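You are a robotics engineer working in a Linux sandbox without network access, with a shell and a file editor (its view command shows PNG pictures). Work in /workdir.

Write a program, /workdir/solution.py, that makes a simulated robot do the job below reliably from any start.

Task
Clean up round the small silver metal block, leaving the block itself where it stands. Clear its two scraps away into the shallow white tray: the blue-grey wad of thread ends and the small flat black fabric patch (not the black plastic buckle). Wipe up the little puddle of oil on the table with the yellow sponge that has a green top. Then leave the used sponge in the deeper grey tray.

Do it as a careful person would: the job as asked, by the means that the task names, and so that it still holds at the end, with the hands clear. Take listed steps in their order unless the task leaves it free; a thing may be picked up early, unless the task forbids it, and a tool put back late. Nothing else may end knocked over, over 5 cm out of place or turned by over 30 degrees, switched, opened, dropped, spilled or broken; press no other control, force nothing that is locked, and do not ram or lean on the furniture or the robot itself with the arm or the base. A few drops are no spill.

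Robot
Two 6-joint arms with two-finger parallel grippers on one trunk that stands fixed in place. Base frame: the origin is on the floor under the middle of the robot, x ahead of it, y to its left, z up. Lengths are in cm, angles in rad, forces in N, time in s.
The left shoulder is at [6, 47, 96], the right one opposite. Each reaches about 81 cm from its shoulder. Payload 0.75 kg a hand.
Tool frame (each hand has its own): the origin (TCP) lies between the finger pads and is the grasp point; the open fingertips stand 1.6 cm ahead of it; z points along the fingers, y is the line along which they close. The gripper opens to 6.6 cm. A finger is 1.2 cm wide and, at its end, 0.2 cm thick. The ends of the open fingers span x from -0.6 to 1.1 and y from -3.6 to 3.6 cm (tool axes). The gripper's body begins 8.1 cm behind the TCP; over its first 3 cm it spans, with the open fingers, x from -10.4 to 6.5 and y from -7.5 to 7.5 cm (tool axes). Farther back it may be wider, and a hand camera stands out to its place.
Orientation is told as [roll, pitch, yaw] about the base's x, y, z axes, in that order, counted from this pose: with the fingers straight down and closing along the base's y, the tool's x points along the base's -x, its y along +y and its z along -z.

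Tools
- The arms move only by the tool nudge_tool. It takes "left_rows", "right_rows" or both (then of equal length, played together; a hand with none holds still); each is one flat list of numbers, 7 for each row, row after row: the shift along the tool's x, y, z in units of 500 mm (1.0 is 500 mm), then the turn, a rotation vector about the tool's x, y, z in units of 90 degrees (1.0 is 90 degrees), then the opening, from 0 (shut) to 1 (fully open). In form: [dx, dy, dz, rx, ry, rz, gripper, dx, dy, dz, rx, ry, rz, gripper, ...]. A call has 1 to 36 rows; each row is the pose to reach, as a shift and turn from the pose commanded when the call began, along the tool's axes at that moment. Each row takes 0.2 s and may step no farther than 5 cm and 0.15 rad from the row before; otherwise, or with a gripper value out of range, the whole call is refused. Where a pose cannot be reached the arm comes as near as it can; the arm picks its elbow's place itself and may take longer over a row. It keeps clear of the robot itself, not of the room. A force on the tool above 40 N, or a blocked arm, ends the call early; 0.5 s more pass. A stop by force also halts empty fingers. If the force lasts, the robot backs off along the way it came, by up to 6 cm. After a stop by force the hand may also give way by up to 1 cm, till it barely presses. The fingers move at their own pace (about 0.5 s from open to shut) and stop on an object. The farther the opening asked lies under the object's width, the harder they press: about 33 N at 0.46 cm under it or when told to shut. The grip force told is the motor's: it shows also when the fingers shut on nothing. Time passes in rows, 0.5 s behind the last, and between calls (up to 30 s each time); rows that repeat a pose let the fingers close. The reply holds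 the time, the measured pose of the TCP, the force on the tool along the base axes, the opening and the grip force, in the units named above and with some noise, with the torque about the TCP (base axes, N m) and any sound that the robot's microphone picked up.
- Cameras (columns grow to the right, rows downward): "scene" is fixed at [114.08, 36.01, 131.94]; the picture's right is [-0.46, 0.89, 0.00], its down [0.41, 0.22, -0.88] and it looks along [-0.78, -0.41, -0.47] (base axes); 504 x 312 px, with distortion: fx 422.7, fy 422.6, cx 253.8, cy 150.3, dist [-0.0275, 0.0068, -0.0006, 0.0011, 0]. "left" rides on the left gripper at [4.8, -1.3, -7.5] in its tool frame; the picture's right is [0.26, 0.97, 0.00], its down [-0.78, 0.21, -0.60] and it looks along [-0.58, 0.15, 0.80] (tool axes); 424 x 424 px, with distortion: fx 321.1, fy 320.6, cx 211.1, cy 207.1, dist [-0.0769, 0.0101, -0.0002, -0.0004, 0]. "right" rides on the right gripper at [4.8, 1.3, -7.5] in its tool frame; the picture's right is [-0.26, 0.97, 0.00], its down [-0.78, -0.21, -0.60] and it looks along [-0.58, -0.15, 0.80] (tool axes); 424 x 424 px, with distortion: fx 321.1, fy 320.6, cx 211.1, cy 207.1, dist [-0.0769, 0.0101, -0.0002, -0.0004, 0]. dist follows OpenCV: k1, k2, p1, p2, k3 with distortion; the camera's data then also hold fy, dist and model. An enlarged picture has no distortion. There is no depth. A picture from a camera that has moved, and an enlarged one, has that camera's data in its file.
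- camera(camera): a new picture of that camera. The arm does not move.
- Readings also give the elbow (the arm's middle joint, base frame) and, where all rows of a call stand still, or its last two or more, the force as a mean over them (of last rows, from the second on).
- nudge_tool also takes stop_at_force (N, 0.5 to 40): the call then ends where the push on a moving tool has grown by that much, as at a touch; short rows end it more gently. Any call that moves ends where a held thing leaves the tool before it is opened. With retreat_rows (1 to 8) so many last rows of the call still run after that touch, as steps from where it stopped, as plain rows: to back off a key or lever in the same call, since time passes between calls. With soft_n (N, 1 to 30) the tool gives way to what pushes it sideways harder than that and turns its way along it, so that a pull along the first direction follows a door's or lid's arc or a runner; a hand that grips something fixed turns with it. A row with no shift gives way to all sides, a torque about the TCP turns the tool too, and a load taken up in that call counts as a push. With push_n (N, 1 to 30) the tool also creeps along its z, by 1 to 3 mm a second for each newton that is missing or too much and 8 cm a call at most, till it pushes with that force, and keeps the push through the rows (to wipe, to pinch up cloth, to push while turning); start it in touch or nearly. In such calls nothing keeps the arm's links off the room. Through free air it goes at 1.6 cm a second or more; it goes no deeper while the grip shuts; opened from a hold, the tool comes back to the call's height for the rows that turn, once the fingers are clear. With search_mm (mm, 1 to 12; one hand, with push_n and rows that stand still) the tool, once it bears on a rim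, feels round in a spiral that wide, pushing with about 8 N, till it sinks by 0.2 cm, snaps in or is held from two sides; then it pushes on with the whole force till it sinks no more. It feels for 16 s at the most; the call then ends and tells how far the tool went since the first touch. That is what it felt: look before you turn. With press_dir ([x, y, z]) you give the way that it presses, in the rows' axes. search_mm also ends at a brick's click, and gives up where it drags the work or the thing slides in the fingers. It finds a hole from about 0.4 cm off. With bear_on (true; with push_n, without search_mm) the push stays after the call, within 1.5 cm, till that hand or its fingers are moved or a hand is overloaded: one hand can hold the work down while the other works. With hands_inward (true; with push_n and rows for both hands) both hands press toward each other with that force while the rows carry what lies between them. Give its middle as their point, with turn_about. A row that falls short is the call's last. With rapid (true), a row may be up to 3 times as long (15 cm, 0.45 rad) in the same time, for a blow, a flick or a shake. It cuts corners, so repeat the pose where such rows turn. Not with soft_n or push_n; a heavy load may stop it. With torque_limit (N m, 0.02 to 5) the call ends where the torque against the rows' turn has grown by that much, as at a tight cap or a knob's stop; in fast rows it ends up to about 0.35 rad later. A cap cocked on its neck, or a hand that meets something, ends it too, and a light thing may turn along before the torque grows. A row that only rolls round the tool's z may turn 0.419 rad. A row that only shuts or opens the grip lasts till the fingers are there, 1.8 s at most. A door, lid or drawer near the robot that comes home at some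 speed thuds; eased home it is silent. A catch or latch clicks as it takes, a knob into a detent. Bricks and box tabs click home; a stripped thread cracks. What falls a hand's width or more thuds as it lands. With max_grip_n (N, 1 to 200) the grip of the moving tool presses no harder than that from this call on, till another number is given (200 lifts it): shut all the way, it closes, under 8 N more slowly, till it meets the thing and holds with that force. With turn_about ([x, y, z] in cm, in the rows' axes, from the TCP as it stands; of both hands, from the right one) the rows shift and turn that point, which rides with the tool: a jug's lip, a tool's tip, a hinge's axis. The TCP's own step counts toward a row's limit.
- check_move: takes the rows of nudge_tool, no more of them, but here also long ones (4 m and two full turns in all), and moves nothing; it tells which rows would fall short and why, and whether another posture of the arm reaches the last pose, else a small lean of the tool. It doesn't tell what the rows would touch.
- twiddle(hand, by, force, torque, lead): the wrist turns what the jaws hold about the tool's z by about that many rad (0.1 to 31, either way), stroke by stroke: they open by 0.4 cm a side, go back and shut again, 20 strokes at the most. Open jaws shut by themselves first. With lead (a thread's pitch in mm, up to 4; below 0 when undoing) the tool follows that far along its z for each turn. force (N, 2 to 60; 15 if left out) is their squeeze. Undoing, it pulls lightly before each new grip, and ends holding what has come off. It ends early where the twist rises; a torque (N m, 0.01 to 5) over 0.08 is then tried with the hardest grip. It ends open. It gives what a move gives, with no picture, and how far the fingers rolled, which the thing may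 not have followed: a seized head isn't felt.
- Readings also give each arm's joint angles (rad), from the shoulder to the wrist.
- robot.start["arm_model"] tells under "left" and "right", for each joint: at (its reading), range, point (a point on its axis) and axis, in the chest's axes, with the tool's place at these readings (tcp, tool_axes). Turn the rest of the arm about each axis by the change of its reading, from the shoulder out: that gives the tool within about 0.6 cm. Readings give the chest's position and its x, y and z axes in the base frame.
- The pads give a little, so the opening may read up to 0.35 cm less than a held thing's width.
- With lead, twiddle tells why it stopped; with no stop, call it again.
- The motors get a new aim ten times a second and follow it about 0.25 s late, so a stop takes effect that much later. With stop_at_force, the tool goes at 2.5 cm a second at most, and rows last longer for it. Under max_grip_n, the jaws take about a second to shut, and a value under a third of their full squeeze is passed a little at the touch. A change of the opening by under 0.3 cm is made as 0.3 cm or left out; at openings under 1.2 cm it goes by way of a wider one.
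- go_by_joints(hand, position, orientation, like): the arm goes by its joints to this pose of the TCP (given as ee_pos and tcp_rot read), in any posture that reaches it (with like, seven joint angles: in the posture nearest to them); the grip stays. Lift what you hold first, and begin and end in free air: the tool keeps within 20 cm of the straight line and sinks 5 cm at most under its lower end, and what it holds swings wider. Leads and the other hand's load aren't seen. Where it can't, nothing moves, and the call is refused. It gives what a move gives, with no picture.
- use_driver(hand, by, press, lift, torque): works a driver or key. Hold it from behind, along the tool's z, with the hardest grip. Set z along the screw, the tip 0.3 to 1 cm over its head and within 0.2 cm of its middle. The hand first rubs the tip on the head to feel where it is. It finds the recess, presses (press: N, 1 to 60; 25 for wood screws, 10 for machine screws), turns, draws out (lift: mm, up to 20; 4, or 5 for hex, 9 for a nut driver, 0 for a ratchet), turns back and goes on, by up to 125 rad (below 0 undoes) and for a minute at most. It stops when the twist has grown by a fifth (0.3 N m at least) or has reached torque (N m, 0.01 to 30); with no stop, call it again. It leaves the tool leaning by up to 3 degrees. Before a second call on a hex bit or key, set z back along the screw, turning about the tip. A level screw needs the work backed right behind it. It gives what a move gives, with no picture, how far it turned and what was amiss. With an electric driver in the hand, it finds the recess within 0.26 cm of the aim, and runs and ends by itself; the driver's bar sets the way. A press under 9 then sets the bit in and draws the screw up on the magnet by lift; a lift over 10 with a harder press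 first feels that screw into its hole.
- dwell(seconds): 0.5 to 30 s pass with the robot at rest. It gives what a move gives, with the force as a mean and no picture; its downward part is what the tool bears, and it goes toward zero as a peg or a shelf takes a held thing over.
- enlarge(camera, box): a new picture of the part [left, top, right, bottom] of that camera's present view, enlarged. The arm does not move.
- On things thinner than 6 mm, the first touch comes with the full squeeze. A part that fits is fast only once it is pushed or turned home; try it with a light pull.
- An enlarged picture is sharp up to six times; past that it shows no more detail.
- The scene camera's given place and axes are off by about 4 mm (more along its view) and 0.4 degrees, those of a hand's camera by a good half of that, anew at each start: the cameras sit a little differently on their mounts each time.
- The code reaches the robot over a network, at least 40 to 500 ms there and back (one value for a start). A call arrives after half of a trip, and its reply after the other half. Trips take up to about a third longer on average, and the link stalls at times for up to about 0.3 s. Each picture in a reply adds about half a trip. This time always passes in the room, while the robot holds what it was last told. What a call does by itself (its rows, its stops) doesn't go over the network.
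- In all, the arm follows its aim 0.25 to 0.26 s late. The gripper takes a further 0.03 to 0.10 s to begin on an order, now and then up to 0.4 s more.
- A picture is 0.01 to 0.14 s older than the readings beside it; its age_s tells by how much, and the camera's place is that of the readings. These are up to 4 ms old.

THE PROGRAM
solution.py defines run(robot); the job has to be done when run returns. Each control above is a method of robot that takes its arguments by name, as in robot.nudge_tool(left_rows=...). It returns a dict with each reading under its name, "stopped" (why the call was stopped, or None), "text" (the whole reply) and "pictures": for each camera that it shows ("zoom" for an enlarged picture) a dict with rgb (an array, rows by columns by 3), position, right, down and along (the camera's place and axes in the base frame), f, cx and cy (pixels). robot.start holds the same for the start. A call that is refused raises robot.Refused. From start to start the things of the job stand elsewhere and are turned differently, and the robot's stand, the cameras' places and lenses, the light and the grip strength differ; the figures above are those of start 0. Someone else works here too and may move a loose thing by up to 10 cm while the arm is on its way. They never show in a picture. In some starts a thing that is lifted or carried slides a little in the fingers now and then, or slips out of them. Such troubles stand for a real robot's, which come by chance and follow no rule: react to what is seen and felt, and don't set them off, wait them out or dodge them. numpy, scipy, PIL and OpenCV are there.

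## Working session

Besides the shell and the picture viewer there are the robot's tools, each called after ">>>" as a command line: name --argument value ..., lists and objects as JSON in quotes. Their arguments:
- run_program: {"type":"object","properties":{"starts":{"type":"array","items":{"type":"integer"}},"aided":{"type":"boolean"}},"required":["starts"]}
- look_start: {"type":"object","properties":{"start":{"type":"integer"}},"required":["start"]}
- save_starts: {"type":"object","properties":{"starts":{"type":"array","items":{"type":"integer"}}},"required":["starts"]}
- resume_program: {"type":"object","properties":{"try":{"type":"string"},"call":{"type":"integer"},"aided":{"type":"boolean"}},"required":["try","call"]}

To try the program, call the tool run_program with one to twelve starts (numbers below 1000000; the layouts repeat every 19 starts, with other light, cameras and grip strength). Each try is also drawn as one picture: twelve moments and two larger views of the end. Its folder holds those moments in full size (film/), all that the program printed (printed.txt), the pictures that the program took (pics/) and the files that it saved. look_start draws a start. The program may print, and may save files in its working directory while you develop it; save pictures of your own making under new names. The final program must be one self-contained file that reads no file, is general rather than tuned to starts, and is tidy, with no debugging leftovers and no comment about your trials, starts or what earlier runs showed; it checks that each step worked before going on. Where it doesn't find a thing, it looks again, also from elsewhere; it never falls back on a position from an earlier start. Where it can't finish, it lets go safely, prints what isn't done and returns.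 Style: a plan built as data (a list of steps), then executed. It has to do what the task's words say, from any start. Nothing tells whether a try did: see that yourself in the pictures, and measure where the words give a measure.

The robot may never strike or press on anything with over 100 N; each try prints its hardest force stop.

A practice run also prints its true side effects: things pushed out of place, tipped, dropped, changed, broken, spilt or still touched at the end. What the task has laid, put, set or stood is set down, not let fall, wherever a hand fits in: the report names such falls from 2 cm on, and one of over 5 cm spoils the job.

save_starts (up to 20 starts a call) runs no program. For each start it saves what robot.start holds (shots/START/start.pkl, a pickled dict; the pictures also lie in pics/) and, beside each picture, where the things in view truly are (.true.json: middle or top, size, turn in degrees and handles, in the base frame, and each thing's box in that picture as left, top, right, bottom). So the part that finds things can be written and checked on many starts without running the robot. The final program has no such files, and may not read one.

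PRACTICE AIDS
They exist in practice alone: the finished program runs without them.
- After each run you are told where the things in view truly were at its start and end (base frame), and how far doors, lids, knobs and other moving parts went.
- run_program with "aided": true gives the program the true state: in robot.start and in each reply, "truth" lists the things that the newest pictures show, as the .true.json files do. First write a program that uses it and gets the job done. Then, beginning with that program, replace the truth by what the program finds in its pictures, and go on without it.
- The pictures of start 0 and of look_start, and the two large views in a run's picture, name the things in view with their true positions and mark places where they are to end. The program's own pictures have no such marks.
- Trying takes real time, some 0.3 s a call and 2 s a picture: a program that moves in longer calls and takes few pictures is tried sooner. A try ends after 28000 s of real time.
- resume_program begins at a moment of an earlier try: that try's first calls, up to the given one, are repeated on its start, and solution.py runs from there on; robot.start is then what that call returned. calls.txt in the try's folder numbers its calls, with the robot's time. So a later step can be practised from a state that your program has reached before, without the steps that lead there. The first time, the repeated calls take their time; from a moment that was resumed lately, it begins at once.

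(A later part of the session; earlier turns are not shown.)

View /tmp/ends.png

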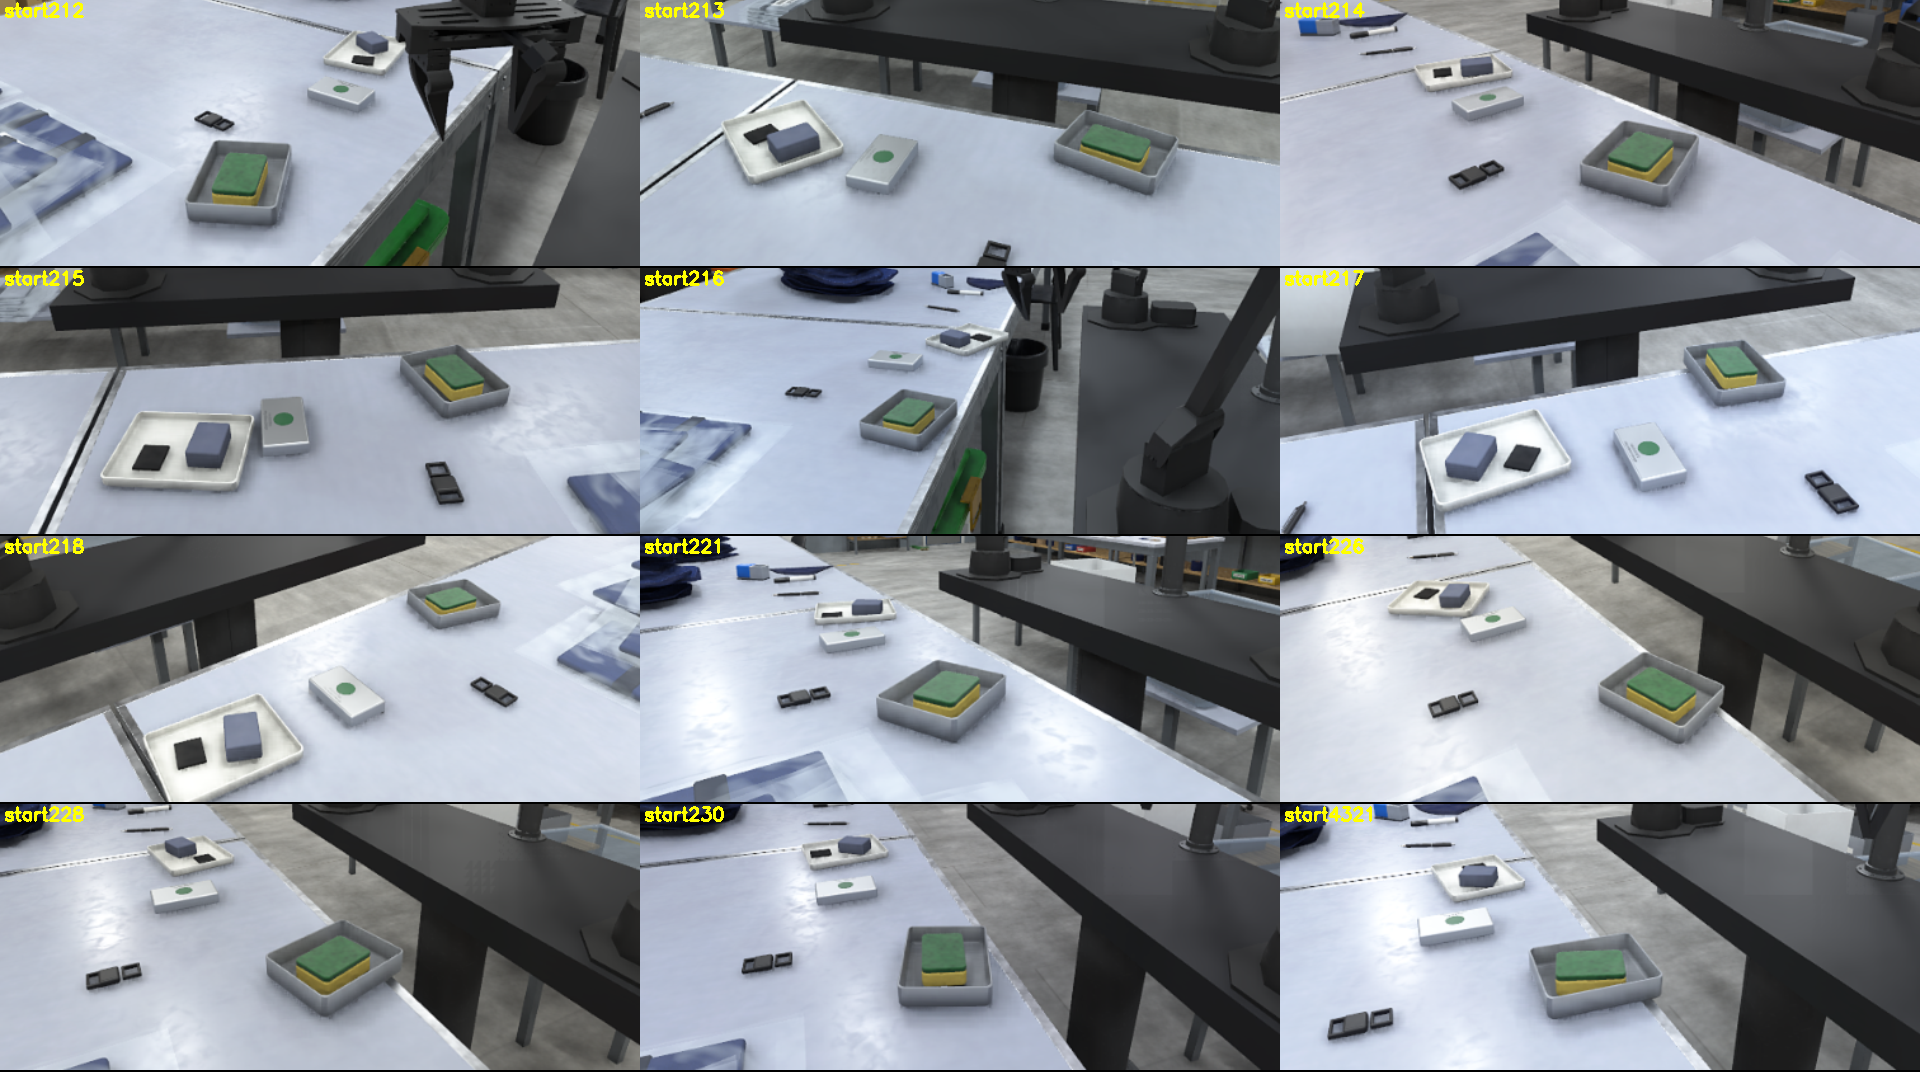

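View /tmp/oil.png

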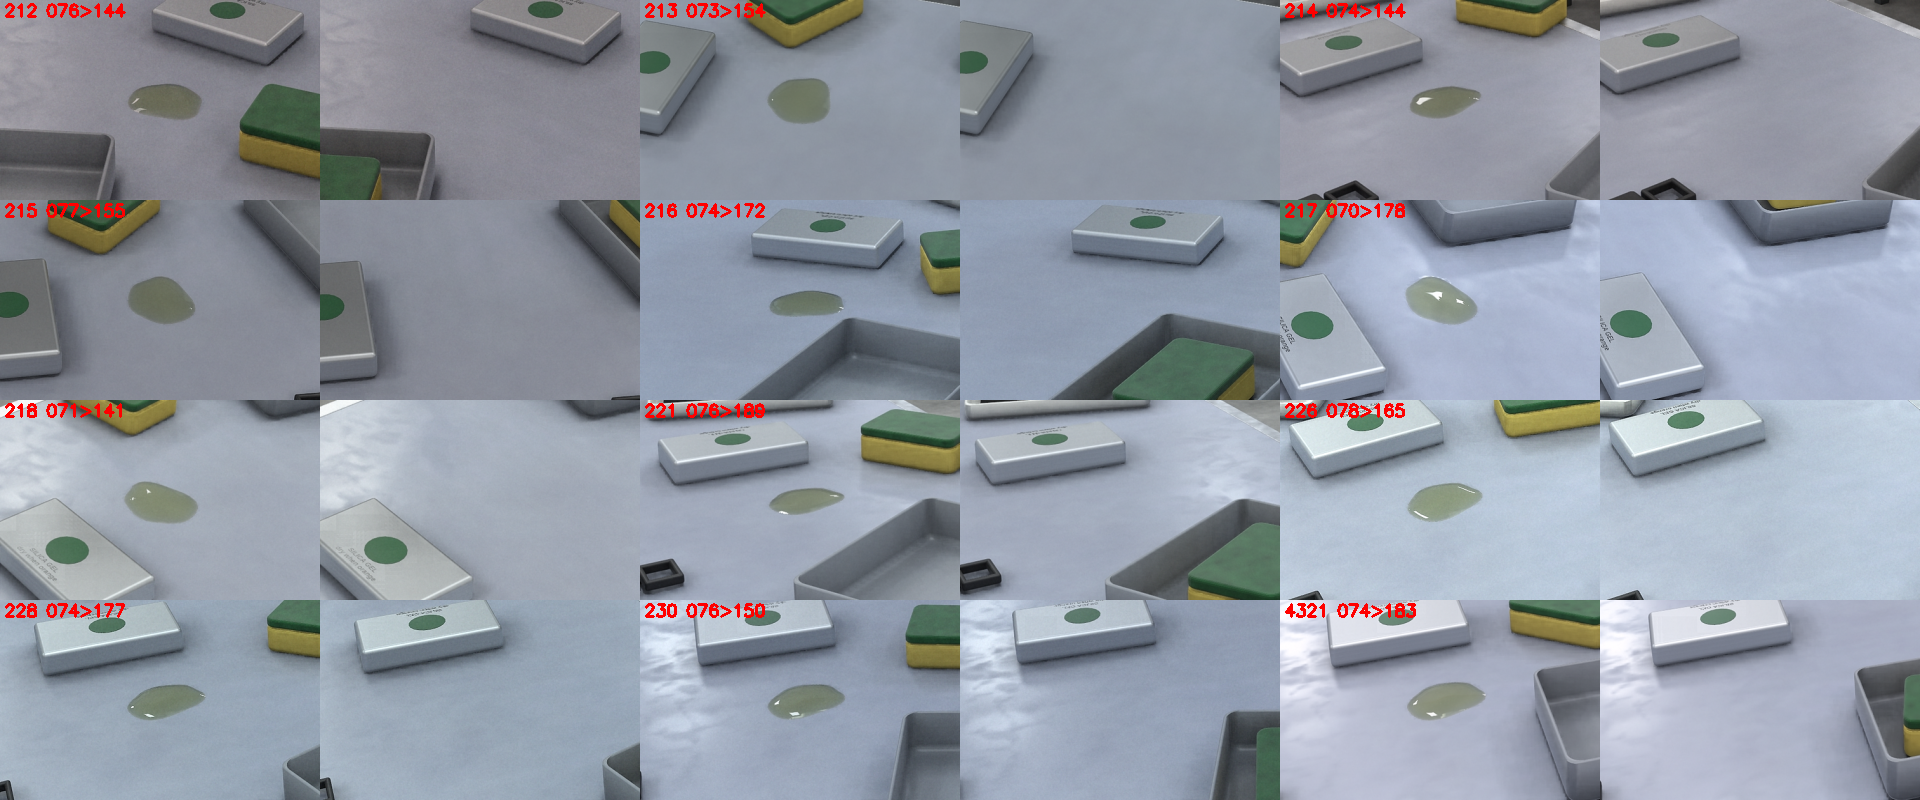

